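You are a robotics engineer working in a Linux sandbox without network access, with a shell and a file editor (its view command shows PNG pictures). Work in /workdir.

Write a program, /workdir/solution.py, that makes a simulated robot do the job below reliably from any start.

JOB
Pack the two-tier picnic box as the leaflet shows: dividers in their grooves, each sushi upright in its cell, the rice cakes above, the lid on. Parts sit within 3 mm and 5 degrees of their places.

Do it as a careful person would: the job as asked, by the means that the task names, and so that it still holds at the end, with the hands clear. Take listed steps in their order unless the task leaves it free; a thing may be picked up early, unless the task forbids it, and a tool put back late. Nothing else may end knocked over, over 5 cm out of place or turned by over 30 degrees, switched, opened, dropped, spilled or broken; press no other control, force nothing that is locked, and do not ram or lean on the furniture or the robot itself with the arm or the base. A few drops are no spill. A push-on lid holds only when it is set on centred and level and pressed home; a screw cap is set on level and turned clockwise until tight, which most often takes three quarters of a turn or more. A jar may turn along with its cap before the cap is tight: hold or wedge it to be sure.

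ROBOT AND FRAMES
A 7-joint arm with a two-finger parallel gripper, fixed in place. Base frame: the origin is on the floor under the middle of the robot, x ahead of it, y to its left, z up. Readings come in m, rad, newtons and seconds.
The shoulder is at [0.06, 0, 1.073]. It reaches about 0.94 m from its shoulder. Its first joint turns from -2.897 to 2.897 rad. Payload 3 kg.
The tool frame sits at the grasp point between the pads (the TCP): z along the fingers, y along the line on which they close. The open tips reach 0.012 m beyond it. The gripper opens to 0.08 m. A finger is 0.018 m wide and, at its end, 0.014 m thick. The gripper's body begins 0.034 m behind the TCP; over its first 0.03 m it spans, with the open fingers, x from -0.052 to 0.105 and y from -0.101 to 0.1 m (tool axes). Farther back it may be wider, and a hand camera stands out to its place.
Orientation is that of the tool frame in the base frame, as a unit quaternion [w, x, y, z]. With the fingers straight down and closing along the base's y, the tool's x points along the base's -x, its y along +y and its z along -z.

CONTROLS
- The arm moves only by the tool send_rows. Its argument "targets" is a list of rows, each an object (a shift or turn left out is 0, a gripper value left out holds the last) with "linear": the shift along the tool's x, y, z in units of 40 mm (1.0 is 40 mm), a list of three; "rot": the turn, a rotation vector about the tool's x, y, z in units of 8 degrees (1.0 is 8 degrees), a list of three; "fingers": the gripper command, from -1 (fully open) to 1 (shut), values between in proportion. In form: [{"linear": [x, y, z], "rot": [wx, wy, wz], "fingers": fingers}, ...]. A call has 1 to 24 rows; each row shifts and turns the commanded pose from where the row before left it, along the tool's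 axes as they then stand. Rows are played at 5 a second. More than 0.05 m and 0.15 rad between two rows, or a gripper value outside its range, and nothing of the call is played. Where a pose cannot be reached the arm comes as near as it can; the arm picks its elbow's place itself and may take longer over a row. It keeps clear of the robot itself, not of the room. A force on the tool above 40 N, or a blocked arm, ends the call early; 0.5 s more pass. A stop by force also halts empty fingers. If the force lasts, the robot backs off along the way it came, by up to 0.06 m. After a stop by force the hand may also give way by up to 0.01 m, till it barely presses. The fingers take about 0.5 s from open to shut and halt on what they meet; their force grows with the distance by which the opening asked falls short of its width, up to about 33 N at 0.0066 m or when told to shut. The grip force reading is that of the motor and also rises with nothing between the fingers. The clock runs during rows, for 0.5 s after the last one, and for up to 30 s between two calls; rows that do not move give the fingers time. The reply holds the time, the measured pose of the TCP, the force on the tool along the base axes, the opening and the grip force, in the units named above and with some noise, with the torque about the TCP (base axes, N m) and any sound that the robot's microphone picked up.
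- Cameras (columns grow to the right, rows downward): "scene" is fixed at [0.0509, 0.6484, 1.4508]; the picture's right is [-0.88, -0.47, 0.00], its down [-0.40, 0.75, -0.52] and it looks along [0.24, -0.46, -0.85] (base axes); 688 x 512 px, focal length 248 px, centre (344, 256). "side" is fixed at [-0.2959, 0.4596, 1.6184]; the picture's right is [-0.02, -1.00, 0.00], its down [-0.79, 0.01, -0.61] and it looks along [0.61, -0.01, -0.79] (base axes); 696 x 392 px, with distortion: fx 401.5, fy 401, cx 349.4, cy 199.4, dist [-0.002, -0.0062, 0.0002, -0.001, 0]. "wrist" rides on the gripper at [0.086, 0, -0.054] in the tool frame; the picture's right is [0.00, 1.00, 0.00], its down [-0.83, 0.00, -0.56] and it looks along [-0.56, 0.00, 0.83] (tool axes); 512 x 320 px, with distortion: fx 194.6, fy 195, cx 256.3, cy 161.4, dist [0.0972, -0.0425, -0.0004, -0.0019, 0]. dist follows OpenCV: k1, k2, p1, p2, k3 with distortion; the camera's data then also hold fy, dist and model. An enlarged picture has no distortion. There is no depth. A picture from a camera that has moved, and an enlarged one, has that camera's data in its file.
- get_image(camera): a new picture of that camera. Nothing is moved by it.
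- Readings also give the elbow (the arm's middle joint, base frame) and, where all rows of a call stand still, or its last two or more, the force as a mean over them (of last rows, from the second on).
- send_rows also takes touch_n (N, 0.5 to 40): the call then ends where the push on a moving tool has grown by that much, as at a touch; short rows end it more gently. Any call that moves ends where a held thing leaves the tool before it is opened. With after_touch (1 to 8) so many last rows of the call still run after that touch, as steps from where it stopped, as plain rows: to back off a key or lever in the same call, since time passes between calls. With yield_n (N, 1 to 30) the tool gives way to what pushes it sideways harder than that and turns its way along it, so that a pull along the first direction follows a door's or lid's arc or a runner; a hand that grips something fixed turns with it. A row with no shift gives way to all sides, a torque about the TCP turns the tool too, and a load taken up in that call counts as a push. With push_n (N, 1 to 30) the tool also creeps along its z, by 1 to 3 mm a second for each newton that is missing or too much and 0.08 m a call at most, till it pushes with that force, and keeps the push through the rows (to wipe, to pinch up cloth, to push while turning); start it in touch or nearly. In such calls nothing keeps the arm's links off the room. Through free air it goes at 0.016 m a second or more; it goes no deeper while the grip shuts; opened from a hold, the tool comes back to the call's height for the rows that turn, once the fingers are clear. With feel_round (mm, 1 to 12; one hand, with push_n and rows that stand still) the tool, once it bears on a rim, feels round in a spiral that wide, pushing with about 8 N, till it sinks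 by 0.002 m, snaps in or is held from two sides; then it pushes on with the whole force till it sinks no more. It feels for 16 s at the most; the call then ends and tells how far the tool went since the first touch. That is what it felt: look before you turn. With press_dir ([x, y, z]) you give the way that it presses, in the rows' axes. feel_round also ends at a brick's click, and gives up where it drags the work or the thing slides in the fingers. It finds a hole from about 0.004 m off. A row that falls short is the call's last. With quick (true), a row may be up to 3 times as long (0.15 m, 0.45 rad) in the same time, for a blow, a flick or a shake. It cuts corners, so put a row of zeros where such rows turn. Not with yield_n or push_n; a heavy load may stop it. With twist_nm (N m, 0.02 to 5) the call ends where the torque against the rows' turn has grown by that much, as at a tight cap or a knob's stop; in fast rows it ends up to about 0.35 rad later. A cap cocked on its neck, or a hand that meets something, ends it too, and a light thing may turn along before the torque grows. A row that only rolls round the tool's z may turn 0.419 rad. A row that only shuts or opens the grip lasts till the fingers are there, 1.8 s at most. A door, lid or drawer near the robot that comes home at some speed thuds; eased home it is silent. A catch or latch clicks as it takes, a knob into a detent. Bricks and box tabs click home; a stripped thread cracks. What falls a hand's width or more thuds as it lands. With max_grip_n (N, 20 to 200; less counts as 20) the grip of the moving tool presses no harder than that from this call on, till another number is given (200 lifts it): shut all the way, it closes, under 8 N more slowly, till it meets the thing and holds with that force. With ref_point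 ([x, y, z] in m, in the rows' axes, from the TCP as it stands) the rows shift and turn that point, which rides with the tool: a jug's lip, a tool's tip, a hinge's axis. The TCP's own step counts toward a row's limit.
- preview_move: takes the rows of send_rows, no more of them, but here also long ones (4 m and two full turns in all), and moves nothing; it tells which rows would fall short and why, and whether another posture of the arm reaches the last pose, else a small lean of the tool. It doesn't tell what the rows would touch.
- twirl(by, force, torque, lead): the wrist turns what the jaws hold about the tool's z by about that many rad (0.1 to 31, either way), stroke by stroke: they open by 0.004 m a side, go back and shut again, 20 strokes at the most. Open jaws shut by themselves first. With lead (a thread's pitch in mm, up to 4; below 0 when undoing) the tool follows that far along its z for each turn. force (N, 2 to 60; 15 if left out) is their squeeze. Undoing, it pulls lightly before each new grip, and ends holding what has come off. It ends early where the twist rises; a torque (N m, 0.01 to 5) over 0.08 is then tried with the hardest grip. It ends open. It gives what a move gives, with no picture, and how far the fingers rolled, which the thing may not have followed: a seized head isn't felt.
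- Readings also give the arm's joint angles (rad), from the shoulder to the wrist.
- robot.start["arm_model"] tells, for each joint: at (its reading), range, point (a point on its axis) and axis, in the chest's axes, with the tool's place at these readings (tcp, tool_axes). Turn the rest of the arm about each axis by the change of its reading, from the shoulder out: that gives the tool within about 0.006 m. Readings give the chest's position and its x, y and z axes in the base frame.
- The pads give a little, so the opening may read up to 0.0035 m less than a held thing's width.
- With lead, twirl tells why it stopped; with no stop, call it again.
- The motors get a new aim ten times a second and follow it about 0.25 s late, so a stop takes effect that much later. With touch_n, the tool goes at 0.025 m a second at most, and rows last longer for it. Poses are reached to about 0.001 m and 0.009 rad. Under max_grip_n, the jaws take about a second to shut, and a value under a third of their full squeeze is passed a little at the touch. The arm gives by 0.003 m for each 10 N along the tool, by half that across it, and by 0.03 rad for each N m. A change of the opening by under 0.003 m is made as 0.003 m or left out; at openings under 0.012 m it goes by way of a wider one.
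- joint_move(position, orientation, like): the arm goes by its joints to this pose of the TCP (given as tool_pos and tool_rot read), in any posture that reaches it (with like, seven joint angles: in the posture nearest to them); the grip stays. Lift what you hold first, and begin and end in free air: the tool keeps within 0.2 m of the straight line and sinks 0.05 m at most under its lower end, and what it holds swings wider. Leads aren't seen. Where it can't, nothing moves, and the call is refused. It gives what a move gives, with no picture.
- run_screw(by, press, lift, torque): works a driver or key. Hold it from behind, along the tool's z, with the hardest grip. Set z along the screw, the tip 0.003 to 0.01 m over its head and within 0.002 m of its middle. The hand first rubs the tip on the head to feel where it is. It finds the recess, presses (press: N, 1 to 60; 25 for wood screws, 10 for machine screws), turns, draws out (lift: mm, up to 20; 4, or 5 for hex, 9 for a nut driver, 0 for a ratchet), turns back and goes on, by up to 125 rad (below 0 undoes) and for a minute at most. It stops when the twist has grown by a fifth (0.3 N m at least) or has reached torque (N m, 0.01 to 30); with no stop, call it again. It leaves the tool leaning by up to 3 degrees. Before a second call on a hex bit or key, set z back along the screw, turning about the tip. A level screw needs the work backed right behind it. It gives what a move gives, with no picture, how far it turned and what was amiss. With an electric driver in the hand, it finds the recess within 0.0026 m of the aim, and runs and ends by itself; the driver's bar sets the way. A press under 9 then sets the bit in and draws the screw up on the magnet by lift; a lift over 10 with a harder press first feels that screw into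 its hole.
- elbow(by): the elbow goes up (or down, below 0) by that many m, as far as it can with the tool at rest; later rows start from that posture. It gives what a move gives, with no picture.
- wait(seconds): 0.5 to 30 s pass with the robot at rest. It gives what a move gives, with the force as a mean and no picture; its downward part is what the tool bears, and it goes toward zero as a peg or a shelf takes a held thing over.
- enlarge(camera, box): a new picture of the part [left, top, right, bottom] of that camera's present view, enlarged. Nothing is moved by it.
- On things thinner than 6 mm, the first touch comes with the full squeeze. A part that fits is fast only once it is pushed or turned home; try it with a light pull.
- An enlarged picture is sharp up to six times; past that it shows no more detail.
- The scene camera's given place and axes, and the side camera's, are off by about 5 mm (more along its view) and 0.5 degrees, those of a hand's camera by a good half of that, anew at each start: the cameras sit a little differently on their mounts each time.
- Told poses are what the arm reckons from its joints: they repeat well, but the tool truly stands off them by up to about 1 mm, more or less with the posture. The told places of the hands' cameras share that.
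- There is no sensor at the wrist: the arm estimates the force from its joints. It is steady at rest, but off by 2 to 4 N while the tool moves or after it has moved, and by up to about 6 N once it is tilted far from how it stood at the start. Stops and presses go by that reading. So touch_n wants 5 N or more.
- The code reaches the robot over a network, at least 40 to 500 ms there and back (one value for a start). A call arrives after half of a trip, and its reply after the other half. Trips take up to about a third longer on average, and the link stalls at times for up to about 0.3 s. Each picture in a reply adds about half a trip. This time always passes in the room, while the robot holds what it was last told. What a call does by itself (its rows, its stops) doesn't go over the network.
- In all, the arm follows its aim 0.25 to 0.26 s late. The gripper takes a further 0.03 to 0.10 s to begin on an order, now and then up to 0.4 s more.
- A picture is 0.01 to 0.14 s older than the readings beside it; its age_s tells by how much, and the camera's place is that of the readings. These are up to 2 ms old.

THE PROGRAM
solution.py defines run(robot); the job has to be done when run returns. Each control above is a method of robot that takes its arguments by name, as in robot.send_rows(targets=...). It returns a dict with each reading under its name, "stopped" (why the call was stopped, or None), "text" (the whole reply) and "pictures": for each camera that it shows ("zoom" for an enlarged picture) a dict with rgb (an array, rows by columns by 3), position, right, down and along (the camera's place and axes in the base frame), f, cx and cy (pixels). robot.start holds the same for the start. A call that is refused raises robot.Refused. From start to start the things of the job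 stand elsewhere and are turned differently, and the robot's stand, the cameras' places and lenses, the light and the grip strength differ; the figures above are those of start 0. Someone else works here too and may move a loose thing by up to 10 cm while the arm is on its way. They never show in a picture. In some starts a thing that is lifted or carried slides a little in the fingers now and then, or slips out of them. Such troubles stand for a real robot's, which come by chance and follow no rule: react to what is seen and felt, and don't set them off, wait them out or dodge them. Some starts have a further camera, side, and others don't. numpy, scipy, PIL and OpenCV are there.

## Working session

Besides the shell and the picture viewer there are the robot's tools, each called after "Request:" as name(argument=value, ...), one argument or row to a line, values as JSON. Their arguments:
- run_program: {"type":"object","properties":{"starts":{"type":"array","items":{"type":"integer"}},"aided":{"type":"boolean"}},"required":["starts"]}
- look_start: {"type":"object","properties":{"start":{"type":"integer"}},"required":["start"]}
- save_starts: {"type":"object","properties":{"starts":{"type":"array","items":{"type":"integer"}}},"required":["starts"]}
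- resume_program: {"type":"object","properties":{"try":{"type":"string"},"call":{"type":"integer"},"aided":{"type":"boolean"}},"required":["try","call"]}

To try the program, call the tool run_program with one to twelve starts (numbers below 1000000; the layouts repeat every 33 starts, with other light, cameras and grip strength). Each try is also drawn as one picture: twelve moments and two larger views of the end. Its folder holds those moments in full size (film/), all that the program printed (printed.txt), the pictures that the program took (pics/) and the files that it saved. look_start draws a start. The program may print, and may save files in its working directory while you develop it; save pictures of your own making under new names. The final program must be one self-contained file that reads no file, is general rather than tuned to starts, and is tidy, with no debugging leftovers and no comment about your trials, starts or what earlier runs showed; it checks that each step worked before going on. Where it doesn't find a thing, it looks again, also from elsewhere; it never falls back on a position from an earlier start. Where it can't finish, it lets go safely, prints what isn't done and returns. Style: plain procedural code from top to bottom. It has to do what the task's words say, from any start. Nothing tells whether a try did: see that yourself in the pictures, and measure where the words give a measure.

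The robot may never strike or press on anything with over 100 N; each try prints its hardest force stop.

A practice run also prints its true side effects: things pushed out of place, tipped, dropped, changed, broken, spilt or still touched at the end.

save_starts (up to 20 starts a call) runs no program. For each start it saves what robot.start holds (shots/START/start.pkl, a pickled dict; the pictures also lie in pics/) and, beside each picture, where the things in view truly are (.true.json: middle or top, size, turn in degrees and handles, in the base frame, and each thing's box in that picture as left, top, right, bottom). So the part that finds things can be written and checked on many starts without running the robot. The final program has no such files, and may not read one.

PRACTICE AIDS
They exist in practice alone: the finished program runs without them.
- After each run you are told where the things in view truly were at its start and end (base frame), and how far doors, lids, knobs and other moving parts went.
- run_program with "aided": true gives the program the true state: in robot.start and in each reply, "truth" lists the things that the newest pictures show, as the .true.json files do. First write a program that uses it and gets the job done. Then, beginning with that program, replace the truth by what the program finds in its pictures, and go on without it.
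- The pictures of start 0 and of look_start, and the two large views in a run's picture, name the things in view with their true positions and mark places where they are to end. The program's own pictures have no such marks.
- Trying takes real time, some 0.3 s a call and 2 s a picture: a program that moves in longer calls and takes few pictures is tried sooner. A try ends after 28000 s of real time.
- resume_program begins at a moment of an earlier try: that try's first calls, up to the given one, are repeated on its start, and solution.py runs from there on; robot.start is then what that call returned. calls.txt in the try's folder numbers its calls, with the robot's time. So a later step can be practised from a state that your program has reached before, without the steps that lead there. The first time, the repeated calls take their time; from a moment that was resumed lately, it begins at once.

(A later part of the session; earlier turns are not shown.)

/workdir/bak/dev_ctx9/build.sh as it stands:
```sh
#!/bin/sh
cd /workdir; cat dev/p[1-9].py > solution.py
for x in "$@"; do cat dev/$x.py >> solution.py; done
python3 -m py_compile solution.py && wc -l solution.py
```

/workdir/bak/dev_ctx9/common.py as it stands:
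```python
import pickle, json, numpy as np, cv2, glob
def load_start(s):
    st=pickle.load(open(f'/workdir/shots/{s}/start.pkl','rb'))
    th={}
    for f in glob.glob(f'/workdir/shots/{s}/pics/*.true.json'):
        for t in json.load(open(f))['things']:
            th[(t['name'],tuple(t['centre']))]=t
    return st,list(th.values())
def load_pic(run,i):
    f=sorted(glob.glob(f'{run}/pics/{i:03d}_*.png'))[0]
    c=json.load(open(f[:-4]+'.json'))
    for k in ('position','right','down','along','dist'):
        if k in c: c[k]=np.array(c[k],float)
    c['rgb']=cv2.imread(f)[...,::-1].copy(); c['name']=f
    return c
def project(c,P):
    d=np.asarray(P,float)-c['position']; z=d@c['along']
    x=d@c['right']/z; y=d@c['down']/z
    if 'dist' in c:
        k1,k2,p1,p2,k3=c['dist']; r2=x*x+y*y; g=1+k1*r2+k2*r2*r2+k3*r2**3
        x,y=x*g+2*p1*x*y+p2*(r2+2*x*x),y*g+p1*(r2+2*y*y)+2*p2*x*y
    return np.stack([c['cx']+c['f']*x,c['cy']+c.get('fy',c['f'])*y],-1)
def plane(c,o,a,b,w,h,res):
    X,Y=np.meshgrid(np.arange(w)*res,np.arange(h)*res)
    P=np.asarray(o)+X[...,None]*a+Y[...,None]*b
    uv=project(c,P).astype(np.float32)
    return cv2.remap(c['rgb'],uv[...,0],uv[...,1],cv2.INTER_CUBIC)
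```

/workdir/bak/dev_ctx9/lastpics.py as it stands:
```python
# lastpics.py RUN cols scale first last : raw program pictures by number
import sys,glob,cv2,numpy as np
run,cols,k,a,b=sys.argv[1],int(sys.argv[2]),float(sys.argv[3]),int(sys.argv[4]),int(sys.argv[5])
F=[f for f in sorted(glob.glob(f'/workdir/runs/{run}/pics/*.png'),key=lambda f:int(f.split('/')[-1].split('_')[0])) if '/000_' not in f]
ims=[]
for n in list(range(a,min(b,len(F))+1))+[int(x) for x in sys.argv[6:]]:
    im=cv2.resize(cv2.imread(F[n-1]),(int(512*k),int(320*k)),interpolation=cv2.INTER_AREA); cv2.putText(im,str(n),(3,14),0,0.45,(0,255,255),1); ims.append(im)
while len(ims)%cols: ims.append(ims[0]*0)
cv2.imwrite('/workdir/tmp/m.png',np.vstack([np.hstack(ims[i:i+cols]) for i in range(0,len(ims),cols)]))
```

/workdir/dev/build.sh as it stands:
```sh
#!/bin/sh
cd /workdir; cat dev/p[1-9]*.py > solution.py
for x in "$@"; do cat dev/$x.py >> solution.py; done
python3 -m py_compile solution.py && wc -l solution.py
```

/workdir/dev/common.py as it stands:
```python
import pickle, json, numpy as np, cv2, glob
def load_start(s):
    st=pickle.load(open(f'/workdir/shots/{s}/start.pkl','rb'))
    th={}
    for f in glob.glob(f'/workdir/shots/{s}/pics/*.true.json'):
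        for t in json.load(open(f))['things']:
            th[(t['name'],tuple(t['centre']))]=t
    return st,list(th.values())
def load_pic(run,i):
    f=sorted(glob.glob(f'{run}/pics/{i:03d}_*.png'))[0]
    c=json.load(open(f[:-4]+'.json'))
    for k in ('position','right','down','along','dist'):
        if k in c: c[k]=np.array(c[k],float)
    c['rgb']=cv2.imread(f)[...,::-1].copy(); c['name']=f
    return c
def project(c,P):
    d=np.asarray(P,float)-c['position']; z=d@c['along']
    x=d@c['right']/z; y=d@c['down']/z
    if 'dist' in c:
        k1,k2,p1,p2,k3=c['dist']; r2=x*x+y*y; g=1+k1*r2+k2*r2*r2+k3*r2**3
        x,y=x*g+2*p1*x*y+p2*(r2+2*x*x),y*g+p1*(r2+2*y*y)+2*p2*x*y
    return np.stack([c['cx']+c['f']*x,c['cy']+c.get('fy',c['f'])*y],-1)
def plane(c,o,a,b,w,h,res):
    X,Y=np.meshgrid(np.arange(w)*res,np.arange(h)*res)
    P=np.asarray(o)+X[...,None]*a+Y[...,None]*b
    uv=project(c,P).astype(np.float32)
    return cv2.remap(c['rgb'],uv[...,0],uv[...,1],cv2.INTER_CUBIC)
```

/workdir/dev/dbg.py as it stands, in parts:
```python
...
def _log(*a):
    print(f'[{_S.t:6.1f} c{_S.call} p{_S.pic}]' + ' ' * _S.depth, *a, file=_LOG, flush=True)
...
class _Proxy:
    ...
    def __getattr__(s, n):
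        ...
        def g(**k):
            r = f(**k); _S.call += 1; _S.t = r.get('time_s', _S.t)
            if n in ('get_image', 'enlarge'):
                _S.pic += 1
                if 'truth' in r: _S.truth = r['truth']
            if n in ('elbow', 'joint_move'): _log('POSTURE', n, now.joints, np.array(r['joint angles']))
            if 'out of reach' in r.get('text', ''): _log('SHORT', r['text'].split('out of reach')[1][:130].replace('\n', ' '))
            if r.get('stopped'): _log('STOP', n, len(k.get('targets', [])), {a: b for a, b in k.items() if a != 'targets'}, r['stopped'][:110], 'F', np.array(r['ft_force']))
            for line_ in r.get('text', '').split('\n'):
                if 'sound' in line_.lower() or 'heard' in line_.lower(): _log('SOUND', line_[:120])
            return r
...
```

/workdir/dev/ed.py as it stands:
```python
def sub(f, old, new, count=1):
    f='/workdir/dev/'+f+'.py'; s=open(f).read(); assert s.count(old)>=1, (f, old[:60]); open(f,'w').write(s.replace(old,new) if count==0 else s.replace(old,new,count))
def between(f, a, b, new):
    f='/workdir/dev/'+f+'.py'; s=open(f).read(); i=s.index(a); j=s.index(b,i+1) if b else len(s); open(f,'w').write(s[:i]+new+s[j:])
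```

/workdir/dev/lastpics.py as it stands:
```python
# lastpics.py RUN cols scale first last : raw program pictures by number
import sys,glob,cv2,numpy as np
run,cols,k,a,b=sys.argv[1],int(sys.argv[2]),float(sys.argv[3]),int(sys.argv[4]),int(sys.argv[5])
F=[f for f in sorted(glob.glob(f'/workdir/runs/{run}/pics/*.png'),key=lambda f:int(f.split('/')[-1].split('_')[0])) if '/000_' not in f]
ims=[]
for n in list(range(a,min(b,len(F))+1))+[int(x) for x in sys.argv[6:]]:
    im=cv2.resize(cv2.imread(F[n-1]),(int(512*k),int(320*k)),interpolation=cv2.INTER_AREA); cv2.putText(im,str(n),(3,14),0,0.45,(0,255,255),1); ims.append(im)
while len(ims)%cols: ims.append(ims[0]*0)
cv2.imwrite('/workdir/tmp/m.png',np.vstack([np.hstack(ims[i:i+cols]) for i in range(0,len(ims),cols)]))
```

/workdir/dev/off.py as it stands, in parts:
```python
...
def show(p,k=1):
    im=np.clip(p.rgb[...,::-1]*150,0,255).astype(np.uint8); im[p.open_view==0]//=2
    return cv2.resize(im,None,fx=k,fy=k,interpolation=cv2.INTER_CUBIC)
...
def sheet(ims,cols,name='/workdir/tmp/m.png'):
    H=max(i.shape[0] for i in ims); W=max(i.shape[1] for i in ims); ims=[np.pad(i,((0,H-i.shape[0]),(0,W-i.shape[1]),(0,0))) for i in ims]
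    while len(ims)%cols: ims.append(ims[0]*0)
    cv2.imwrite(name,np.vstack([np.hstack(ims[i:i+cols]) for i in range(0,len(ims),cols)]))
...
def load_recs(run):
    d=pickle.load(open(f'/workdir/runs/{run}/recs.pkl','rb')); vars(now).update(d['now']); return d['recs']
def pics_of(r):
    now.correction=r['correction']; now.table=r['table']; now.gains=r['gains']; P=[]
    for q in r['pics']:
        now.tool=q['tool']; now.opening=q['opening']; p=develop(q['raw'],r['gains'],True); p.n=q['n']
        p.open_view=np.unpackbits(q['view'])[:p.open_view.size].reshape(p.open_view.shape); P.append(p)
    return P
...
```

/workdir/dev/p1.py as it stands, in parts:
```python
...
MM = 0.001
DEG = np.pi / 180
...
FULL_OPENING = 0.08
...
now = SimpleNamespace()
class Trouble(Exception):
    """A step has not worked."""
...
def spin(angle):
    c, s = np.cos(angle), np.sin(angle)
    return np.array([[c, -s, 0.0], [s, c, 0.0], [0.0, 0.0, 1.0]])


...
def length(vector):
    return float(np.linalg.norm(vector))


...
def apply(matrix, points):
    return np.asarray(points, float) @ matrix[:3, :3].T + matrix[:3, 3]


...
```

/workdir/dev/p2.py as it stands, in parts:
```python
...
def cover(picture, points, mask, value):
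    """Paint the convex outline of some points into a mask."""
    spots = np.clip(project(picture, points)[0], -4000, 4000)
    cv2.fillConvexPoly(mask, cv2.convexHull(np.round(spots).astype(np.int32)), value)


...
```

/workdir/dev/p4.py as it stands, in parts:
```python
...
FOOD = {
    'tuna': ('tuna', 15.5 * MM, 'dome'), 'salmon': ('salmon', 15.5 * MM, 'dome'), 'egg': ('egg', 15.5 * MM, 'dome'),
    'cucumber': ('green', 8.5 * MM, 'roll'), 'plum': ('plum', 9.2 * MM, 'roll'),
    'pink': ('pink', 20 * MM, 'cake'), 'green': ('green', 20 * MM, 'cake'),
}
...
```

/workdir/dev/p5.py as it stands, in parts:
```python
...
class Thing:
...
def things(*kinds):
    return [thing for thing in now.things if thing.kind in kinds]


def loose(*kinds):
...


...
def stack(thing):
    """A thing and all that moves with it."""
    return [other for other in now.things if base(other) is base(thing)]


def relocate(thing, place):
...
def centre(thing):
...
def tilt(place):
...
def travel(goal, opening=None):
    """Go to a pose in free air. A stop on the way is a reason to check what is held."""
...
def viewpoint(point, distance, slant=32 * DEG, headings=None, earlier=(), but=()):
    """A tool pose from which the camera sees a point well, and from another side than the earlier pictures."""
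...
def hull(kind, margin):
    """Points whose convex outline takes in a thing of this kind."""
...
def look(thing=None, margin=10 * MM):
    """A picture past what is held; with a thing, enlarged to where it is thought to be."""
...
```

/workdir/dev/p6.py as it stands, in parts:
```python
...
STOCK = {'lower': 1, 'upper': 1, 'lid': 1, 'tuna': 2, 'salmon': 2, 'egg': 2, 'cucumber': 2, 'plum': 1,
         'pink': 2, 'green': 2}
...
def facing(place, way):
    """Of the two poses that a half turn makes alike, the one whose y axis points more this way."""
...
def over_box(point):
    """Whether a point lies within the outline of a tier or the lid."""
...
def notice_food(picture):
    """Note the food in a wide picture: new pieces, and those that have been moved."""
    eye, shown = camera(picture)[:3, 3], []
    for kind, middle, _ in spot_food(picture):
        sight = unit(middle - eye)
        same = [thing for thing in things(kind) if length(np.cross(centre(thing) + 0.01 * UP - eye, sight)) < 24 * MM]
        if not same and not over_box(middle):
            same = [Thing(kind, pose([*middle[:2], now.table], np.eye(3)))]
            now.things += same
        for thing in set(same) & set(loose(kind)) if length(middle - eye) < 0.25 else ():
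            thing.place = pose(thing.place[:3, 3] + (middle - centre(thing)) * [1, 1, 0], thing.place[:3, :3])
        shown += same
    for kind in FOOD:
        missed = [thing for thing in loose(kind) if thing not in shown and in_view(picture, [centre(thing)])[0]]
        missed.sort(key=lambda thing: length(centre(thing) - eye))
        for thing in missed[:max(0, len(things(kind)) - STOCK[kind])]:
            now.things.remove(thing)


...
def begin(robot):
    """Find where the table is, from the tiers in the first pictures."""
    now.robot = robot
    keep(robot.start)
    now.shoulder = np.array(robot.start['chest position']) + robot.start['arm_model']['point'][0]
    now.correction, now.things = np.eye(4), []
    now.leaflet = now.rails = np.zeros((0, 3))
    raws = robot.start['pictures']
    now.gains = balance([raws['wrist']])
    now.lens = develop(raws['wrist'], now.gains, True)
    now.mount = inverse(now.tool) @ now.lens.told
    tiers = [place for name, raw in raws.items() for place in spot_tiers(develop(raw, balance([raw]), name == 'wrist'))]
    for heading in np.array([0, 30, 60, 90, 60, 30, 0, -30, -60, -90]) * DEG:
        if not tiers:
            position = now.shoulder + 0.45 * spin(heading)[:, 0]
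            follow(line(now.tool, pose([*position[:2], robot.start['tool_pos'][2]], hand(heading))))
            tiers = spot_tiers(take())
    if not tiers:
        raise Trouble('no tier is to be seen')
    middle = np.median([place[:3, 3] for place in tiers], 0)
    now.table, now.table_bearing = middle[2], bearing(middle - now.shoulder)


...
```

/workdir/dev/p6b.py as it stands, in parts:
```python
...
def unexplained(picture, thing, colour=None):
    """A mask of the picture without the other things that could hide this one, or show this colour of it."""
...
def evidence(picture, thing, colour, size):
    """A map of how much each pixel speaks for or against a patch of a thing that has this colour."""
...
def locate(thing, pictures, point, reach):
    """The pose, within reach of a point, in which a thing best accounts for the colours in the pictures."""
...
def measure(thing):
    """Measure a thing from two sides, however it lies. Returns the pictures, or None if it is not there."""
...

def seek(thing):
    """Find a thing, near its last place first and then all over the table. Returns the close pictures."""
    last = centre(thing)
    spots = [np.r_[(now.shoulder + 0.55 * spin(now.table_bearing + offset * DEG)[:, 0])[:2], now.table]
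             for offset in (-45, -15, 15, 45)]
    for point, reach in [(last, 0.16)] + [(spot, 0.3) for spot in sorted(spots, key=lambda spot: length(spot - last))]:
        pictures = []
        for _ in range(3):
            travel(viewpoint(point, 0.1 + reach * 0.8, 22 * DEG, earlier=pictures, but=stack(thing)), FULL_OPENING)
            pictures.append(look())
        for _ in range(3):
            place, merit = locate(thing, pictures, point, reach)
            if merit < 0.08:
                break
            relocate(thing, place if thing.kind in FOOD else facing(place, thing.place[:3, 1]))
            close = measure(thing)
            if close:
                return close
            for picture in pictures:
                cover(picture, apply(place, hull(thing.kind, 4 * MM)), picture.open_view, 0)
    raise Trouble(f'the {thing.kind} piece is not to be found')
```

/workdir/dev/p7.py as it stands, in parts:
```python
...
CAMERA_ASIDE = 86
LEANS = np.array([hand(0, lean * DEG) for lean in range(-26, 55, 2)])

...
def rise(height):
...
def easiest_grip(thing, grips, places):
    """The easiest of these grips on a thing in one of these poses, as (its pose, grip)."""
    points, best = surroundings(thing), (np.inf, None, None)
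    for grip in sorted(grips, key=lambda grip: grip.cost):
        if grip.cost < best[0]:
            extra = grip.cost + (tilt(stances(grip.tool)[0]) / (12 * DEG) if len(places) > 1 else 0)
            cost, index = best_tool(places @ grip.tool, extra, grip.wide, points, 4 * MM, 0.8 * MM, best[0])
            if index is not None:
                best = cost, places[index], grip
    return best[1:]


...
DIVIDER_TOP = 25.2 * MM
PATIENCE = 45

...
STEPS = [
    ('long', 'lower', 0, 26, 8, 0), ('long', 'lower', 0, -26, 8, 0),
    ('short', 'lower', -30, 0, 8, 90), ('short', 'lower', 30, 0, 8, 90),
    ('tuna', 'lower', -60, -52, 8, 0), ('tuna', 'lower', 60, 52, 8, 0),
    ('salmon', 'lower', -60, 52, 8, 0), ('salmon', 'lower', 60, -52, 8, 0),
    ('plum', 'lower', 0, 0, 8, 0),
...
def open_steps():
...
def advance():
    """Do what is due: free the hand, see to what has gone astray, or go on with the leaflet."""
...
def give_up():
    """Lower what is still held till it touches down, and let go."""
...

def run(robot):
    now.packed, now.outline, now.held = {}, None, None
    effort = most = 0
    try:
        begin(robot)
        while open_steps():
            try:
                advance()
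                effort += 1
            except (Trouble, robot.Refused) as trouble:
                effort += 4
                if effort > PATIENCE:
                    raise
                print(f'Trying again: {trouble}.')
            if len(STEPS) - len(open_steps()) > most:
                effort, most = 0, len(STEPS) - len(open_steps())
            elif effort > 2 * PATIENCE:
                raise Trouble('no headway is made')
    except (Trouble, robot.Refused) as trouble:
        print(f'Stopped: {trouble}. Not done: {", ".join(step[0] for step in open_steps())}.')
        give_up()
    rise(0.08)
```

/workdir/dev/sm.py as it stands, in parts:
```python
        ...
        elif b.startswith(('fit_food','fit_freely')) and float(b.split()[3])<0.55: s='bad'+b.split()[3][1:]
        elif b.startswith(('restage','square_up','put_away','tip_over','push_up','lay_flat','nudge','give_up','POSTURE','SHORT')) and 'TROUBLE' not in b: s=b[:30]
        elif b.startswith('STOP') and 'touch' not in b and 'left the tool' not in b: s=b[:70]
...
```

View /workdir/tmp/m.png

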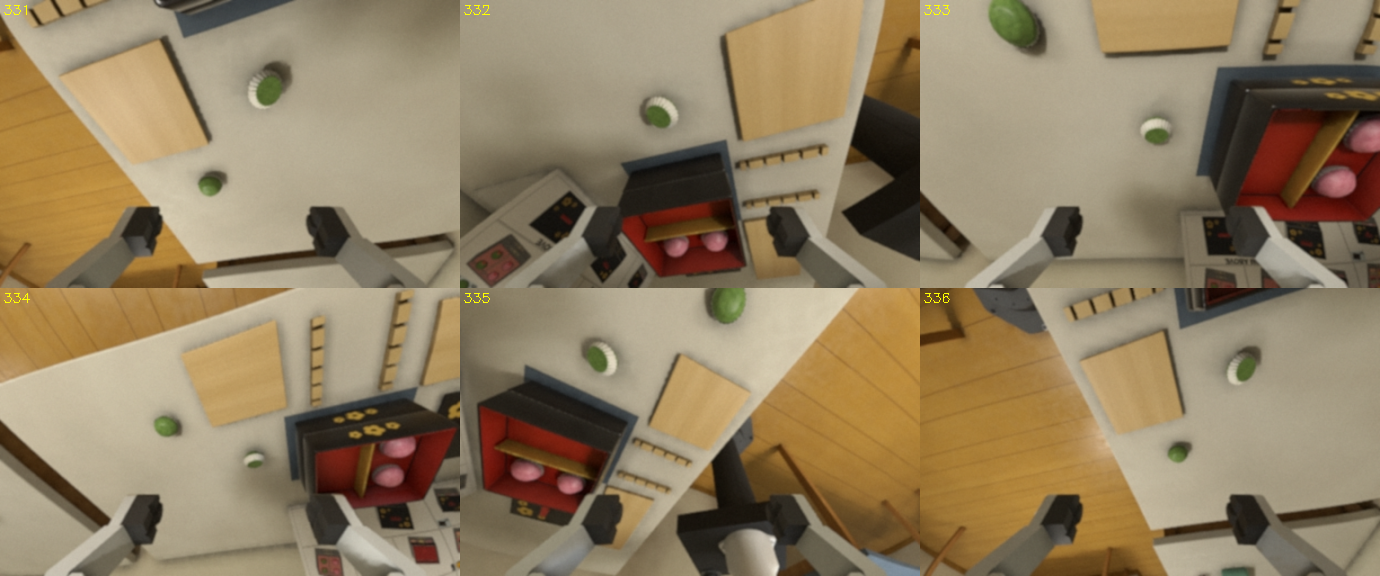

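```bash
cd /workdir && cat dev/p4.py; grep -n "COLOURS" -A32 dev/p2.py | sed -n 1,70p
```

```text
# ---------------------------------------------------------------- the food

# Each kind: the colour that shows from above, the radius of that patch, and the shape.
FOOD = {
    'tuna': ('tuna', 15.5 * MM, 'dome'), 'salmon': ('salmon', 15.5 * MM, 'dome'), 'egg': ('egg', 15.5 * MM, 'dome'),
    'cucumber': ('green', 8.5 * MM, 'roll'), 'plum': ('plum', 9.2 * MM, 'roll'),
    'pink': ('pink', 20 * MM, 'cake'), 'green': ('green', 20 * MM, 'cake'),
}

# Each shape: its profile as (height, radius) in mm, and the height at which its colour begins.
SHAPES = {
    'dome': ([(0, 10), (4.2, 15.4), (11, 16.3), (13.6, 16.7), (16, 17), (19.5, 16), (22.5, 14.1), (25.3, 10.9),
              (27.2, 7.2), (28.2, 3)], 13.6),
    'roll': ([(0, 16), (1, 17), (26.6, 17), (27.6, 16)], 27.6),
    'cake': ([(0, 16), (6, 20), (13, 22.3), (16.7, 21.2), (26.8, 14.5), (29.2, 9.3), (30, 1)], 13),
}
ROLL_RICE = 15.4 * MM
FOOD_MIDDLE = 14 * MM * UP
BODIES = {shape: np.vstack([circle(r * MM, z * MM)[0] for z, r in profile]) for shape, (profile, _) in SHAPES.items()}


def tint(kind, boxed):
    """The colour that tells a piece of food from the table, or from the red box."""
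    return 'crimson' if boxed and kind == 'tuna' else FOOD[kind][0]


def food_model(kind, colour=None, boxed=False):
    """The edges of a piece of food; against the dark box, those of its white part too."""
    colour, (_, radius, shape) = colour or tint(kind, boxed), FOOD[kind]
    profile, waist = np.array(SHAPES[shape][0]) * MM, SHAPES[shape][1] * MM

    def edges(eye):
        outline = silhouette(BODIES[shape], eye, 'darkness' if shape == 'roll' else colour)
        heights, above, below = outline[0][:, 2], unit(eye - profile[-1, 0] * UP)[2], -unit(eye)[2]
        if shape == 'roll':
            face = [circle(radius, waist, colour), circle(ROLL_RICE, waist, 'white')] if above > 0.2 else []
            return face + [part(outline, ((heights > 3 * MM) | (above < 0.4)) & ((heights < waist - 3 * MM) | (above < 0)))]
        belt = circle(np.interp(waist, *profile.T), waist, colour, 50)
        facing = np.sum(unit(belt[0] * [1, 1, 0]) * unit(eye - belt[0]), 1) > 0.08
        found = [part(outline, heights > waist + 0.3 * MM), part(belt, facing)]
        if shape == 'dome' and above > 0.3 or shape == 'cake' and below > 0.2:
            points, tangents, _ = circle(*profile[-1 if shape == 'dome' else 0, ::-1], count=20)
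            found.append((points, -tangents, colour))
        if boxed:
            found.append(part((*outline[:2], 'paleness'), heights < waist - MM))
        return found

    return edges


def packed_model(kind):
    """The model of a piece of food as it shows against the red tier and its golden dividers."""
    if kind in ('pink', 'green', 'salmon'):
        return lambda eye: [silhouette(BODIES[FOOD[kind][2]], eye, 'paleness', 1.5 * MM)]
    return food_model(kind, {'tuna': 'blueness', 'egg': 'yellowness'}.get(kind))


def squashed_model(kind, width):
    """The model of a piece of food that is squeezed to this width along its y axis."""
    scale, edges = np.array([1, min(1, width / np.ptp(BODIES[FOOD[kind][2]][:, 1])), 1]), food_model(kind)
    return lambda eye: [(points * scale, unit(ways * scale), colour) for points, ways, colour in edges(eye / scale)]


def spot_food(picture):
    """Round patches of the foods' colours and sizes, as (kind, rough middle, merit)."""
    origin, found = camera(picture)[:3, 3], []
    ring = circle(1.0, 0.0, count=20)[0]
    for kind, (colour, radius, shape) in FOOD.items():
        match = likeness(picture, colour)
        mask = np.zeros_like(picture.open_view)
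        cv2.drawContours(mask, [outline for outline, _ in blobs(picture, match > 0.5, 8)], -1, 1, -1)
        depth = cv2.distanceTransform(mask, cv2.DIST_L2, 5)
        rows, columns = np.nonzero((depth >= cv2.dilate(depth, np.ones((7, 7)))) & (depth > 1.5))
        if not len(rows):
            continue
        height = now.table + (31 if shape == 'roll' else 23) * MM
        for middle, room in zip(onto_level(picture, np.c_[columns, rows], height), depth[rows, columns]):
            way = middle - origin
            if not 0.4 < room * project(picture, middle)[1] / picture.focal[0] / radius < 1.6 or length(way) > 0.55:
                continue
            around = ring if shape == 'roll' else ring @ turn(shortest_turn(UP, -way)).T

            def share(image, *sizes):
                spots = project(picture, middle + radius * np.vstack([around * size for size in sizes]))[0]
                shown = sample(picture.open_view, spots) > 0
                return sample(image, spots)[shown].mean() if shown.mean() > 0.6 else np.nan

            for _ in range(3):
                points = middle + radius * np.vstack([around * size for size in (0.7, 1.0, 1.2)])
                weights = sample(match, project(picture, points)[0]) + 1e-3
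                middle = onto_level(picture, project(picture, weights @ points / weights.sum())[0], height)[0]
            merit = share(match, 0.45, 0.7) - share(match, 1.4, 1.6)
            if shape == 'roll':
                merit *= min(1, 2 * share(likeness(picture, 'white'), 1.4))
            elif kind in ('egg', 'tuna'):
                merit -= max(0, share(likeness(picture, 'black'), 1.2, 1.4) - 0.5)
            if merit > 0.5:
                found.append((kind, middle, merit))
    found.sort(key=lambda item: -item[2])
    return [item for i, item in enumerate(found)
            if all(length((item[1] - other[1])[:2]) > 22 * MM for other in found[:i])]


def overlap(pictures, kind, place, boxed):
    """From 0 to 1: how well the colours that a piece of food would show agree with those in the pictures."""
    colour, (_, radius, shape) = tint(kind, boxed), FOOD[kind]
    body, waist, both, either = BODIES[shape], SHAPES[shape][1] * MM, 0, 1
    for picture in pictures:
        eye, (expected, near) = apply(inverse(place), camera(picture)[:3, 3]), np.zeros((2, *picture.open_view.shape), np.uint8)
        lower, upper = body[body[:, 2] <= waist], body[body[:, 2] >= waist]
        if shape == 'roll':
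            layers = [(body, 2)] + [(upper, 0), (circle(radius, waist)[0], 1)] * int(eye[2] > waist)
        else:
            layers = [(lower, 2), (upper, 1)][::1 if eye[2] > waist else -1]
            layers += [(body[body[:, 2] == 0], 1)] * int(shape == 'cake' and eye[2] < 0)
        for points, value in layers:
            cover(picture, apply(place, points), expected, value)
        cover(picture, apply(place, 1.25 * (body - FOOD_MIDDLE) + FOOD_MIDDLE), near, 1)
        expected *= picture.open_view
        seen = (likeness(picture, colour) > 0.5) & (near & picture.open_view > 0)
        plain = likeness(picture, 'wrap' if shape == 'roll' else 'rice')[expected == 2]
        both += np.sum(seen & (expected == 1)) + 0.25 * plain.sum()
        either += np.sum(seen | (expected == 1)) + 0.25 * plain.size
    return both / either


def fit_food(kind, pictures, middle, boxed):
    """The pose of a piece of food near this point, however it lies, and how well it matches."""
    model, results = food_model(kind, boxed=boxed), []

    def attempt(middle, tilt, spread, bonus):
        start = pose(middle - turn(tilt) @ FOOD_MIDDLE, turn(tilt))
        place, share = fit(pictures, model, start, [20 * MM] * 3 + [spread] * 2 + [0], np.array([9, 6, 3, 2, 1]) * MM)
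        results.append((share ** 0.3 * overlap(pictures, kind, place, boxed) ** 0.7 + bonus, place))

    attempt(middle, np.zeros(3), 0, 0.035)
    for tilt, count in ((0, 1), (35, 5), (80, 6), (125, 6), (165, 3)):
        merit, place = max(results, key=lambda result: result[0])
        if merit > 0.9 and tilt:
            break
        for heading in np.arange(count) * 2 * np.pi / count:
            attempt(apply(place, FOOD_MIDDLE) if merit > 0.5 else middle, spin(heading)[:, 0] * tilt * DEG, 40 * DEG, 0.0)
    return max(results, key=lambda result: result[0])[::-1]
7:COLOURS = {
8-    'red': ((-4, 13, 5), (0.5, 2), (0.1, 9)),
9-    'tuna': ((-28, 13, 6), (0.42, 2), (0.1, 9)),
10-    'crimson': ((-30, 3, 6), (0.42, 2), (0.1, 9)),
11-    'salmon': ((12, 28, 6), (0.48, 2), (0.25, 9)),
12-    'egg': ((38.5, 62, 7), (0.57, 2), (0.25, 9)),
13-    'gold': ((39, 62, 6), (0.34, 2), (0.12, 9)),
14-    'wood': ((22, 62, 5), (0.22, 2), (0.15, 9)),
15-    'pink': ((-112, -1, 8), (0.13, 0.56), (0.25, 9)),
16-    'green': ((66, 140, 12), (0.2, 2), (0.2, 9)),
17-    'plum': ((-80, -20, 10), (0.24, 2), (0.15, 1.2)),
18-    'white': ((-200, 400, 1), (-1, 0.22), (0.5, 9)),
19-    'rice': ((-200, 400, 1), (-1, 0.3), (0.4, 9)),
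20-    'wrap': ((-200, 400, 1), (-1, 0.6), (-1, 0.5)),
21-    'black': ((-200, 400, 1), (-1, 0.6), (-1, 0.33)),
22-}
23-
24-
25-def balance(raws):
26-    """Gains that turn the pale table in these pictures into a grey of brightness 1."""
27-    colours = np.vstack([raw['rgb'][::3, ::3].reshape(-1, 3) for raw in raws]).astype(float)
28-    most, least = colours.max(1), colours.min(1)
29-    pale = colours[(most > 60) & (most < 245) & (most - least < 0.36 * most)]
30-    if len(pale) < 100:
31-        return np.full(3, 1 / 130)
32-    return 1 / (np.median(pale / pale.mean(1, keepdims=True), 0) * np.median(pale.mean(1)))
33-
34-
35-def told_pose(raw):
36-    axes = np.column_stack([raw['right'], raw['down'], raw['along']])
37-    return pose(raw['position'], Rotation.from_matrix(axes).as_matrix())
38-
39-
--
120:            hue, saturation, brightness = COLOURS[colour]
121-            value = 1.0
122-            for channel, (low, high, soft) in (((picture.hsv[..., 0] + 120) % 360 - 120, hue),
123-                                               (picture.hsv[..., 1], (*saturation, 0.14)),
124-                                               (picture.hsv[..., 2], (*brightness, 0.12))):
125-                value = value * np.clip(np.minimum(channel - low, high - channel) / soft + 0.5, 0, 1)
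126-        picture.maps[colour] = value.astype(np.float32)
127-    return picture.maps[colour]
128-
129-
130-def blobs(picture, mask, least=12):
131-    """Outlines of the patches of a mask, each with whether it is wholly in view."""
132-    clear = cv2.erode(picture.open_view, np.ones((3, 3), np.uint8), borderValue=0)
133-    found = cv2.findContours(mask.astype(np.uint8) & picture.open_view, cv2.RETR_EXTERNAL, cv2.CHAIN_APPROX_NONE)[0]
134-    return [(c[:, 0], clear[c[:, 0, 1], c[:, 0, 0]].all()) for c in found if cv2.contourArea(c) >= least]
135-
136-
137-def take(points=None):
138-    """A wrist picture; with points, enlarged to show just them."""
139-    box = None
140-    if points is not None:
141-        spots = project(now.lens, points, now.tool @ now.mount @ now.correction)[0]
142-        low, high = np.maximum(spots.min(0), 0), np.minimum(spots.max(0), now.lens.size)
143-        half = now.lens.size * max(np.max((high - low) / now.lens.size), 1 / 6) / 2
144-        if np.all(high > low) and half[0] < 0.43 * now.lens.size[0]:
145-            middle = np.clip((low + high) / 2, half, now.lens.size - half)
146-            box = np.r_[middle - half, middle + half].astype(int).tolist()
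147-    reply = now.robot.enlarge(camera='wrist', box=box) if box else now.robot.get_image(camera='wrist')
148-    raw = reply['pictures']['zoom' if box else 'wrist']
149-    now.tool = told_pose(raw) @ inverse(now.mount)
150-    return develop(raw, now.gains, True)
151-
152-
```

```bash
cd /workdir && cat > tmp/t40.py <<'E'
import sys; sys.path.insert(0,'/workdir/dev')
from off import *
R=load_recs('038_start9')
for r in R:
    if r['tag'] in('locate','food') and r['kind']=='green' and r['pics'][0]['n']<335:
        print(r['tag'],r['pics'][0]['n'],round(r['share'],2),[(np.round(p[:3,3]*1e3).astype(int).tolist(),round(tilt(p)/DEG),a) for k,p,a in r['things'] if k=='green'])
E
python3 tmp/t40.py; awk '/c2[89][0-9] p|c3[0-3][0-9] p/' runs/038_start1/log.txt | cut -c1-150 | grep "INJ\|seek\|fit_food" | head -12;  python3 dev/lastpics.py 038_start1 3 0.9 107 107 111 112 113 114 115
```

```text
food 308 1.0 [([715, -37, 740], 0, False), ([584, 79, 740], 0, False)]
locate 313 0.36 [([715, -37, 740], 0, False), ([625, 235, 740], 0, True)]
food 316 0.78 [([715, -37, 740], 0, False), ([655, 145, 747], 30, True)]
food 329 0.29 [([715, -37, 740], 0, False), ([670, 110, 779], 88, False)]
locate 331 0.03 [([715, -37, 740], 0, False), ([670, 110, 779], 88, True)]
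locate 334 0.04 [([715, -37, 740], 0, False), ([670, 110, 779], 88, True)]
[ 442.4 c288 p90]     EXP INJECT salmon 6 24 [344.3 285.5 805.4] y177.0 t2.5
[ 481.0 c308 p99]   fit_food -> salmon 0.04 [312.7 536.  768.7] y0.0 t0.0  (0.2s)
[ 490.7 c313 p101]   fit_food -> salmon 0.10 [363.4 591.1 799.3] y1.2 t169.6  (0.8s)
[ 520.2 c325 p106]   fit_food -> salmon 0.97 [135.3 620.3 739.3] y-0.0 t0.0 ERR[ 1.3 -0.7 -0.6] tilt0 (0.1s)
[ 520.2 c325 p106]  seek -> salmon t0 table z12 (6.6s)
[ 528.3 c331 p109]    fit_food -> salmon 0.96 [134.8 620.4 739.8] y0.0 t0.0 ERR[ 0.8 -0.6 -0.1] tilt0 (0.1s)
```

View /workdir/tmp/m.png

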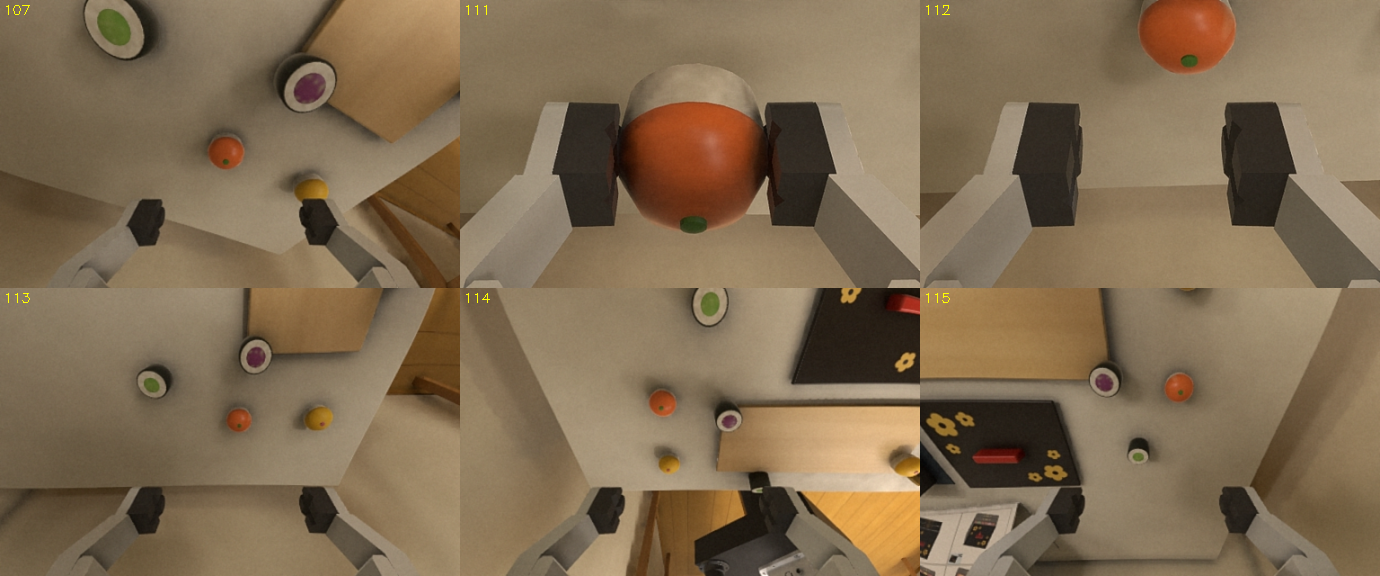

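```bash
cd /workdir && awk '/c2[6-9][0-9] p/' runs/038_start1/log.txt | cut -c1-150 | grep "INJ\|locate\|fit_food\|plan" | head -12;  python3 dev/lastpics.py 038_start1 3 0.9 86 86 91 92 93 94 95
```

```text
[ 425.0 c275 p88]    fit_food -> salmon 0.93 [279.1 242.8 740.1] y-0.0 t0.0 ERR[ 0.1 -1.2  0.2] tilt0 (0.1s)
[ 425.0 c275 p88]   plan -> 5.6 lean 6 at [-4.8  0.  21.5] worldlean 6 (1.5s)
[ 442.4 c288 p90]     EXP INJECT salmon 6 24 [344.3 285.5 805.4] y177.0 t2.5
[ 452.4 c295 p94]   locate -> salmon 0.05 [487.6 313.5 773.8] y128.0 t44.6  (0.9s)
```

View /workdir/tmp/m.png

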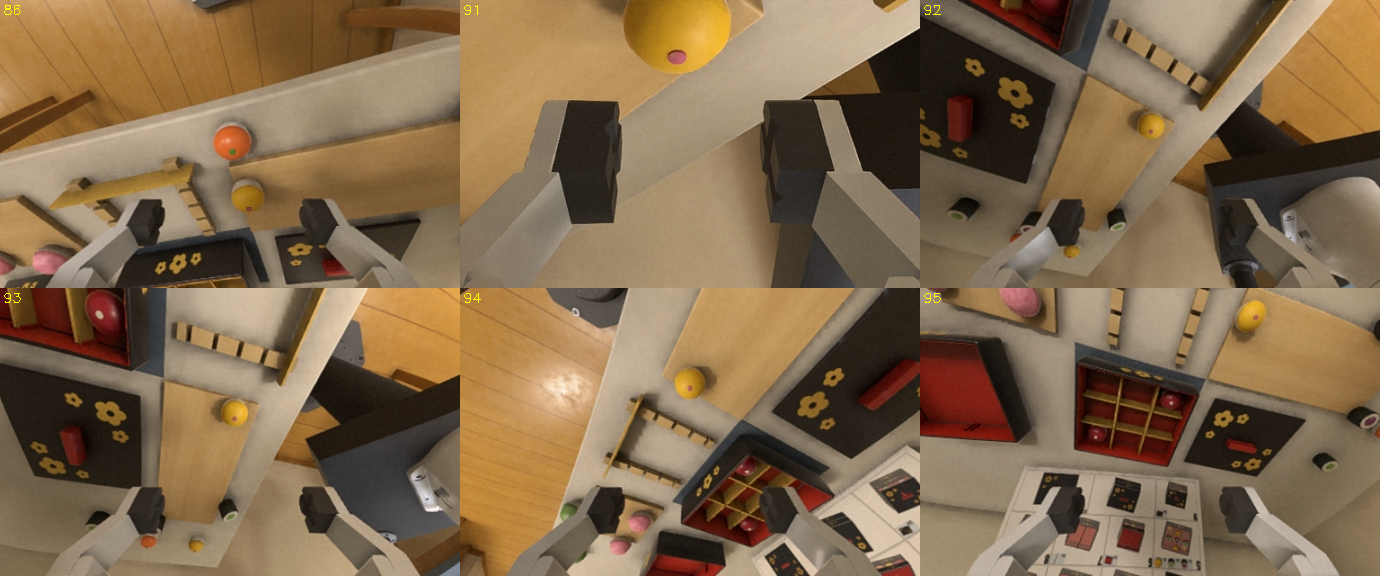

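```bash
cd /workdir && cat > tmp/t40.py <<'E'
import sys; sys.path.insert(0,'/workdir/dev')
from off import *
R=load_recs('038_start9'); ims=[]
for r in R:
    if r['tag'] in('locate',) and r['kind']=='green' and r['pics'][0]['n']==331:
        P=pics_of(r); now.things=[Thing(k,p,astray=a) for k,p,a in r['things']]; th=[t for t in now.things if t.astray][0]
        for p in P:
            im=show(p); im[unexplained(p,th,'green')==0]//=3; ims.append(cv2.resize(im,None,fx=.7,fy=.7))
        for p in P:
            e=evidence(p,th,'green',15); ims.append(cv2.resize(np.repeat(np.clip(e*150+80,0,255).astype(np.uint8)[...,None],3,2),None,fx=.7,fy=.7))
        print(locate(th,P,r['start'][:3,3],r['reach']), r['start'][:3,3], now.leaflet.min(0), now.leaflet.max(0))
sheet(ims,3)
E
python3 tmp/t40.py; grep -n "def cover" -A16 dev/p2.py
```

```text
(array([[ 0.2825, -0.8585,  0.4279,  0.7154],
       [ 0.898 ,  0.3936,  0.1968, -0.0345],
       [-0.3374,  0.3287,  0.8821,  0.7472],
       [ 0.    ,  0.    ,  0.    ,  1.    ]]), np.float64(0.03392292109155641)) [0.6786 0.1225 0.7792] [0.4626 0.3361 0.7482] [0.9226 0.7754 1.0135]
92:def cover(picture, points, mask, value):
93-    """Paint the convex outline of some points into a mask."""
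94-    spots = np.clip(project(picture, points)[0], -4000, 4000)
95-    cv2.fillConvexPoly(mask, cv2.convexHull(np.round(spots).astype(np.int32)), value)
96-
97-
98-def sample(image, spots):
99-    return map_coordinates(image, [spots[..., 1], spots[..., 0]], order=1)
100-
101-
102-def in_view(picture, points):
103-    return sample(picture.open_view, project(picture, points)[0]) > 0
104-
105-
106-def likeness(picture, colour):
107-    """A map, from 0 to 1, of how well each pixel matches a colour."""
108-    if colour not in picture.maps:
```

View /workdir/tmp/m.png

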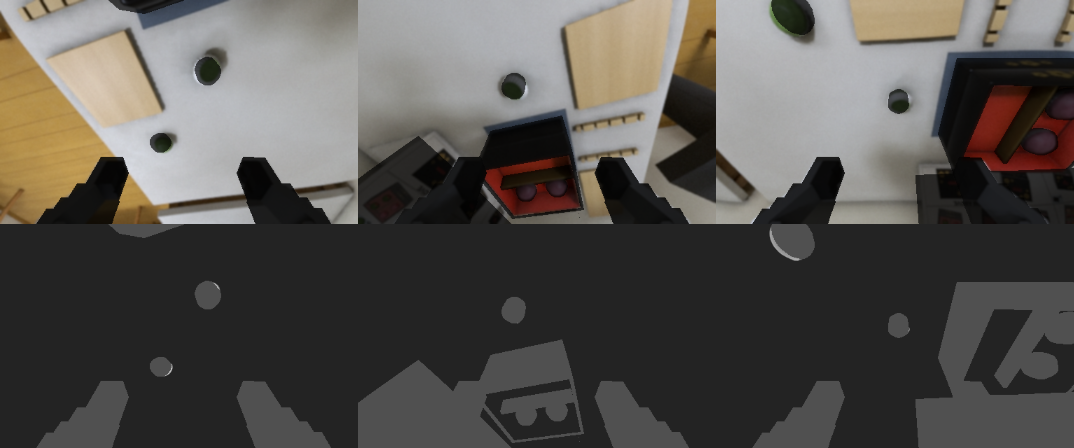

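```bash
cd /workdir && cat dev/p1.py; cat dev/ed.py
```

```text
"""Packs the two-tier picnic box in the order of its leaflet, guided by the wrist camera."""
from dataclasses import dataclass
from itertools import combinations, product
from types import SimpleNamespace

import cv2
import numpy as np
from scipy.ndimage import binary_closing, gaussian_filter, gaussian_filter1d, label, map_coordinates, minimum_filter1d
from scipy.signal import find_peaks
from scipy.spatial.transform import Rotation

MM = 0.001
DEG = np.pi / 180
UP = np.array([0.0, 0.0, 1.0])

# The arm and the hand.
DOWN = np.diag([-1.0, 1.0, -1.0])
WRIST_BACK, WRIST_ASIDE, WRIST_RADIUS = 0.207, 0.088, 0.068
WRIST_NEAR, WRIST_FAR = 0.225, 0.711
TWIST_MIN, TWIST_MAX = -102 * DEG, 192 * DEG
FULL_OPENING = 0.08

# What is known of the robot and the table at present.
now = SimpleNamespace()


class Trouble(Exception):
    """A step has not worked."""


# ---------------------------------------------------------------- geometry

def turn(vector):
    return Rotation.from_rotvec(vector).as_matrix()


def turn_vector(matrix):
    return Rotation.from_matrix(matrix).as_rotvec()


def spin(angle):
    c, s = np.cos(angle), np.sin(angle)
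    return np.array([[c, -s, 0.0], [s, c, 0.0], [0.0, 0.0, 1.0]])


def unit(vector):
    return vector / np.maximum(np.linalg.norm(vector, axis=-1, keepdims=True), 1e-12)


def length(vector):
    return float(np.linalg.norm(vector))


def bearing(vector):
    return float(np.arctan2(vector[1], vector[0]))


def wrap(angle, period=2 * np.pi):
    return (angle + period / 2) % period - period / 2


def angle_between(a, b):
    return float(np.arctan2(length(np.cross(a, b)), np.dot(a, b)))


def shortest_turn(a, b):
    """The turn vector that takes the direction a to the direction b."""
    return unit(np.cross(a, b) + [1e-12, 0, 0]) * angle_between(a, b)


def pose(position, rotation):
    matrix = np.eye(4)
    matrix[:3, :3], matrix[:3, 3] = rotation, position
    return matrix


def apply(matrix, points):
    return np.asarray(points, float) @ matrix[:3, :3].T + matrix[:3, 3]


def inverse(matrix):
    return pose(-matrix[:3, :3].T @ matrix[:3, 3], matrix[:3, :3].T)


def raised(matrix, height):
    return pose(matrix[:3, 3] + height * UP, matrix[:3, :3])


def nudged(matrix, change):
    """A pose shifted and turned along its own axes by six numbers."""
    return matrix @ pose(change[:3], turn(change[3:6]))


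def hand(heading, lean=0.0):
    """Fingers down, the camera looking toward heading; a lean points the fingers that way too."""
    return spin(heading) @ DOWN @ turn([0.0, -lean, 0.0])


# ---------------------------------------------------------------- moving the arm

def keep(reply):
    """Note the readings of a reply and return why its call was stopped, if it was."""
    w, x, y, z = reply['tool_rot']
    now.tool = pose(reply['tool_pos'], Rotation.from_quat([x, y, z, w]).as_matrix())
    now.opening, now.squeeze = reply['opening'], reply['gripper_force']
    now.force, now.joints = np.array(reply['ft_force']), np.array(reply['joint angles'])
    return reply['stopped']


def hand_boxes(opening):
    """The hand as boxes (low and high corner), mirrored in the tool's y; the first four are a finger."""
    gap = opening / 2 / MM
    return np.array([
        [[-9, gap, -6], [9, gap + 14, 12]],
        [[-10.5, gap, -13], [10.5, gap + 17.5, -6]],
        [[-10.5, gap, -18], [10.5, gap + 21, -13]],
        [[-10.5, gap, -34], [10.5, gap + 24.5, -18]],
        [[-32, -102, -105], [32, 102, -34]],
        [[-53, -18, -100], [0, 18, -48]],
        [[0, -17, -80], [106, 17, -35]],
        [[-50, -50, -270], [50, 50, -100]]]) * MM


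def wrist_state(tools):
    """For tool poses: the wrist's distance from the shoulder, the hand's twist, and the wrist's place."""
    x, z = tools[..., :3, 0], tools[..., :3, 2]
    out = tools[..., :3, 3] - WRIST_BACK * z - now.shoulder
    aside = unit(out - z * np.sum(out * z, -1, keepdims=True))
    twist = np.arctan2(np.sum(np.cross(aside, x) * z, -1), -np.sum(aside * x, -1))
    middle = (TWIST_MIN + TWIST_MAX) / 2
    wrist = out - WRIST_ASIDE * aside
    return np.linalg.norm(wrist, axis=-1), middle + wrap(twist - middle), now.shoulder + wrist


def within_reach(tool):
    """The pose, moved toward or away from the robot as far as the arm needs."""
    tool = tool.copy()
    for _ in range(4):
        distance = wrist_state(tool)[0]
        excess = distance - np.clip(distance, WRIST_NEAR, WRIST_FAR)
        tool[:2, 3] -= 1.05 * excess * unit((tool[:3, 3] - now.shoulder)[:2])
    return tool


def line(start, end, step=0.045):
    """Poses from start to end, a row apart; the hand turns the way that its last joint allows."""
    tilts, headings = [], []
    for tool in (start, end):
        tilts.append(shortest_turn(-UP, tool[:3, 2]))
        heading = bearing(-turn(-tilts[-1]) @ tool[:3, 0])
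        nearly = bearing(tool[:3, 3] - now.shoulder) + wrist_state(tool)[1]
        headings.append(nearly + wrap(heading - nearly))
    swing = abs(headings[1] - headings[0]) + length(tilts[1] - tilts[0])
    count = max(1, int(np.ceil(max(length(end[:3, 3] - start[:3, 3]) / step, swing / 0.14))))
    shares = np.arange(1, count + 1) / count
    if count > 1:
        shares = np.r_[0.4 / count, 0.4 / count + shares * (1 - 0.8 / count), 1.0]
    return [pose(start[:3, 3] + s * (end[:3, 3] - start[:3, 3]),
                 turn(tilts[0] + s * (tilts[1] - tilts[0]))
                 @ hand(headings[0] + s * (headings[1] - headings[0]))) for s in shares]


def finger_command(opening):
    return float(np.clip(1 - 2 * opening / FULL_OPENING, -1, 1))


def follow(tools, opening=None, **options):
    """Send the tool through these poses. Returns why it stopped early, or None."""
    rows, last = [], now.tool
    for tool in tools:
        change = inverse(last) @ tool
        shift, swing = change[:3, 3], turn_vector(change[:3, :3])
        parts = max(1, int(np.ceil(max(length(shift) / 0.049, length(swing) / 0.148))))
        for done in range(parts):
            along = turn(-swing * done / parts) @ shift / parts
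            rows.append({'linear': (along / 0.04).tolist(), 'rot': (swing / parts / (8 * DEG)).tolist()})
        last = tool
    if opening is not None:
        rows[0]['fingers'] = finger_command(opening)
    for first in range(0, len(rows), 24):
        stopped = keep(now.robot.send_rows(targets=rows[first:first + 24], **options))
        if stopped:
            return stopped
    return None


def miss(tool):
    """How far the tool is from a pose, in m and in rad."""
    change = inverse(now.tool) @ tool
    return length(change[:3, 3]), length(turn_vector(change[:3, :3]))


def settle(tool, near=0.5 * MM, square=0.5 * DEG, tries=3):
    """Correct what the joints' friction leaves of a move."""
    for _ in range(tries):
        distance, angle = miss(tool)
        if distance < near and angle < square:
            break
        stopped = follow(line(now.tool, tool, 0.02))
        if stopped:
            return stopped
    return None


def set_opening(opening):
    return keep(now.robot.send_rows(targets=[{'fingers': finger_command(opening)}]))
def sub(f, old, new, count=1):
    f='/workdir/dev/'+f+'.py'; s=open(f).read(); assert s.count(old)>=1, (f, old[:60]); open(f,'w').write(s.replace(old,new) if count==0 else s.replace(old,new,count))
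def between(f, a, b, new):
    f='/workdir/dev/'+f+'.py'; s=open(f).read(); i=s.index(a); j=s.index(b,i+1) if b else len(s); open(f,'w').write(s[:i]+new+s[j:])
```

```bash
cd /workdir && cat > tmp/e1.py <<'E'
import sys; sys.path.insert(0,'/workdir/dev')
from ed import *
sub('p7','range(-26, 55, 2)])','range(-54, 39, 2)])')
sub('p7',"/ (12 * DEG) if len(places) > 1 else 0)","/ (6 * DEG) if len(places) > 1 else 0)")
sub('p6',"        if not same and not over_box(middle):","        if not same and not over_box(middle) and (loose(kind) or len(things(kind)) < STOCK[kind]):")
sub('p1','''class Trouble(Exception):
    """A step has not worked."""
''','''class Trouble(Exception):
    """A step has not worked."""


class Stuck(Exception):
    """The job cannot be finished."""
''')
between('p6b','def seek(thing):',None,'''def seek(thing):
    """Find a thing, near its last place first and then all over the table. Returns the close pictures."""
    last = centre(thing)
    spots = [np.r_[(now.shoulder + 0.55 * spin(now.table_bearing + offset * DEG)[:, 0])[:2], now.table]
             for offset in (-45, -15, 15, 45)]
    near, far = [(last, 0.16)], [(spot, 0.3) for spot in sorted(spots, key=lambda spot: length(spot - last))]
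    for areas, slant, least in ((near, 22, 0.06), (near, 48, 0.02), (far, 22, 0.08), (far, 45, 0.03), (near, 10, 0.02)):
        for point, reach in areas:
            pictures = []
            for _ in range(3):
                travel(viewpoint(point, 0.1 + reach * 0.8, slant * DEG, earlier=pictures, but=stack(thing)), FULL_OPENING)
                pictures.append(look())
            for _ in range(3):
                place, merit = locate(thing, pictures, point, reach)
                if merit < least:
                    break
                relocate(thing, place if thing.kind in FOOD else facing(place, thing.place[:3, 1]))
                close = measure(thing)
                if close:
                    return close
                for picture in pictures:
                    cover(picture, apply(place, hull(thing.kind, 4 * MM)), picture.open_view, 0)
    raise Stuck(f'the {thing.kind} piece is not to be found')
''')
between('p7','def run(robot):',None,'''def work():
    """Advance, whatever goes wrong on the way, for as long as headway is made."""
    tries = most = 0
    while open_steps():
        try:
            advance()
        except (Trouble, now.robot.Refused) as trouble:
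            print(f'Trying again: {trouble}.')
            tries += 1
        done = len(STEPS) - len(open_steps())
        tries, most = (0, done) if done > most else (tries + 1, most)
        if tries > PATIENCE:
            raise Stuck('no headway is made')


def run(robot):
    now.packed, now.outline, now.held = {}, None, None
    try:
        begin(robot)
        work()
    except Stuck as reason:
        print(f'Stopped: {reason}. Not done: {", ".join(step[0] for step in open_steps())}.')
        give_up()
    rise(0.08)
''')
sub('p7','PATIENCE = 45','PATIENCE = 40')
sub('p6',"raise Trouble('no tier is to be seen')","raise Stuck('no tier is to be seen')")
sub('dbg',"_log('SHORT', r['text'].split('out of reach')[1][:130].replace('\\n', ' '))","n != 'elbow' and _log('SHORT', r['text'].split('out of reach')[1][:130].replace('\\n', ' '))")
sub('sm',"'give_up','POSTURE','SHORT'))","'give_up','POSTURE joint','SHORT'))")
E
python3 tmp/e1.py && dev/build.sh dbg && ls runs/038_start13/ && cat runs/038_start13/printed.txt | head -20; ls runs/038_start13/*.json 2>/dev/null
```

```text
2396 solution.py
calls.txt
film
film.png
log.txt
pics
printed.txt
recs.pkl
solution.py
Trying again: the salmon piece is not in the fingers.
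Trying again: the salmon piece does not sit right.
Trying again: the cucumber piece is not in the fingers.
Trying again: the cucumber piece is not in the fingers.
Trying again: the upper piece is not in the fingers.
Trying again: the pink piece is not where it was.
Trying again: the green piece is not in the fingers.
Trying again: the green piece is not in the fingers.
Trying again: the lid piece is not in the fingers.
```

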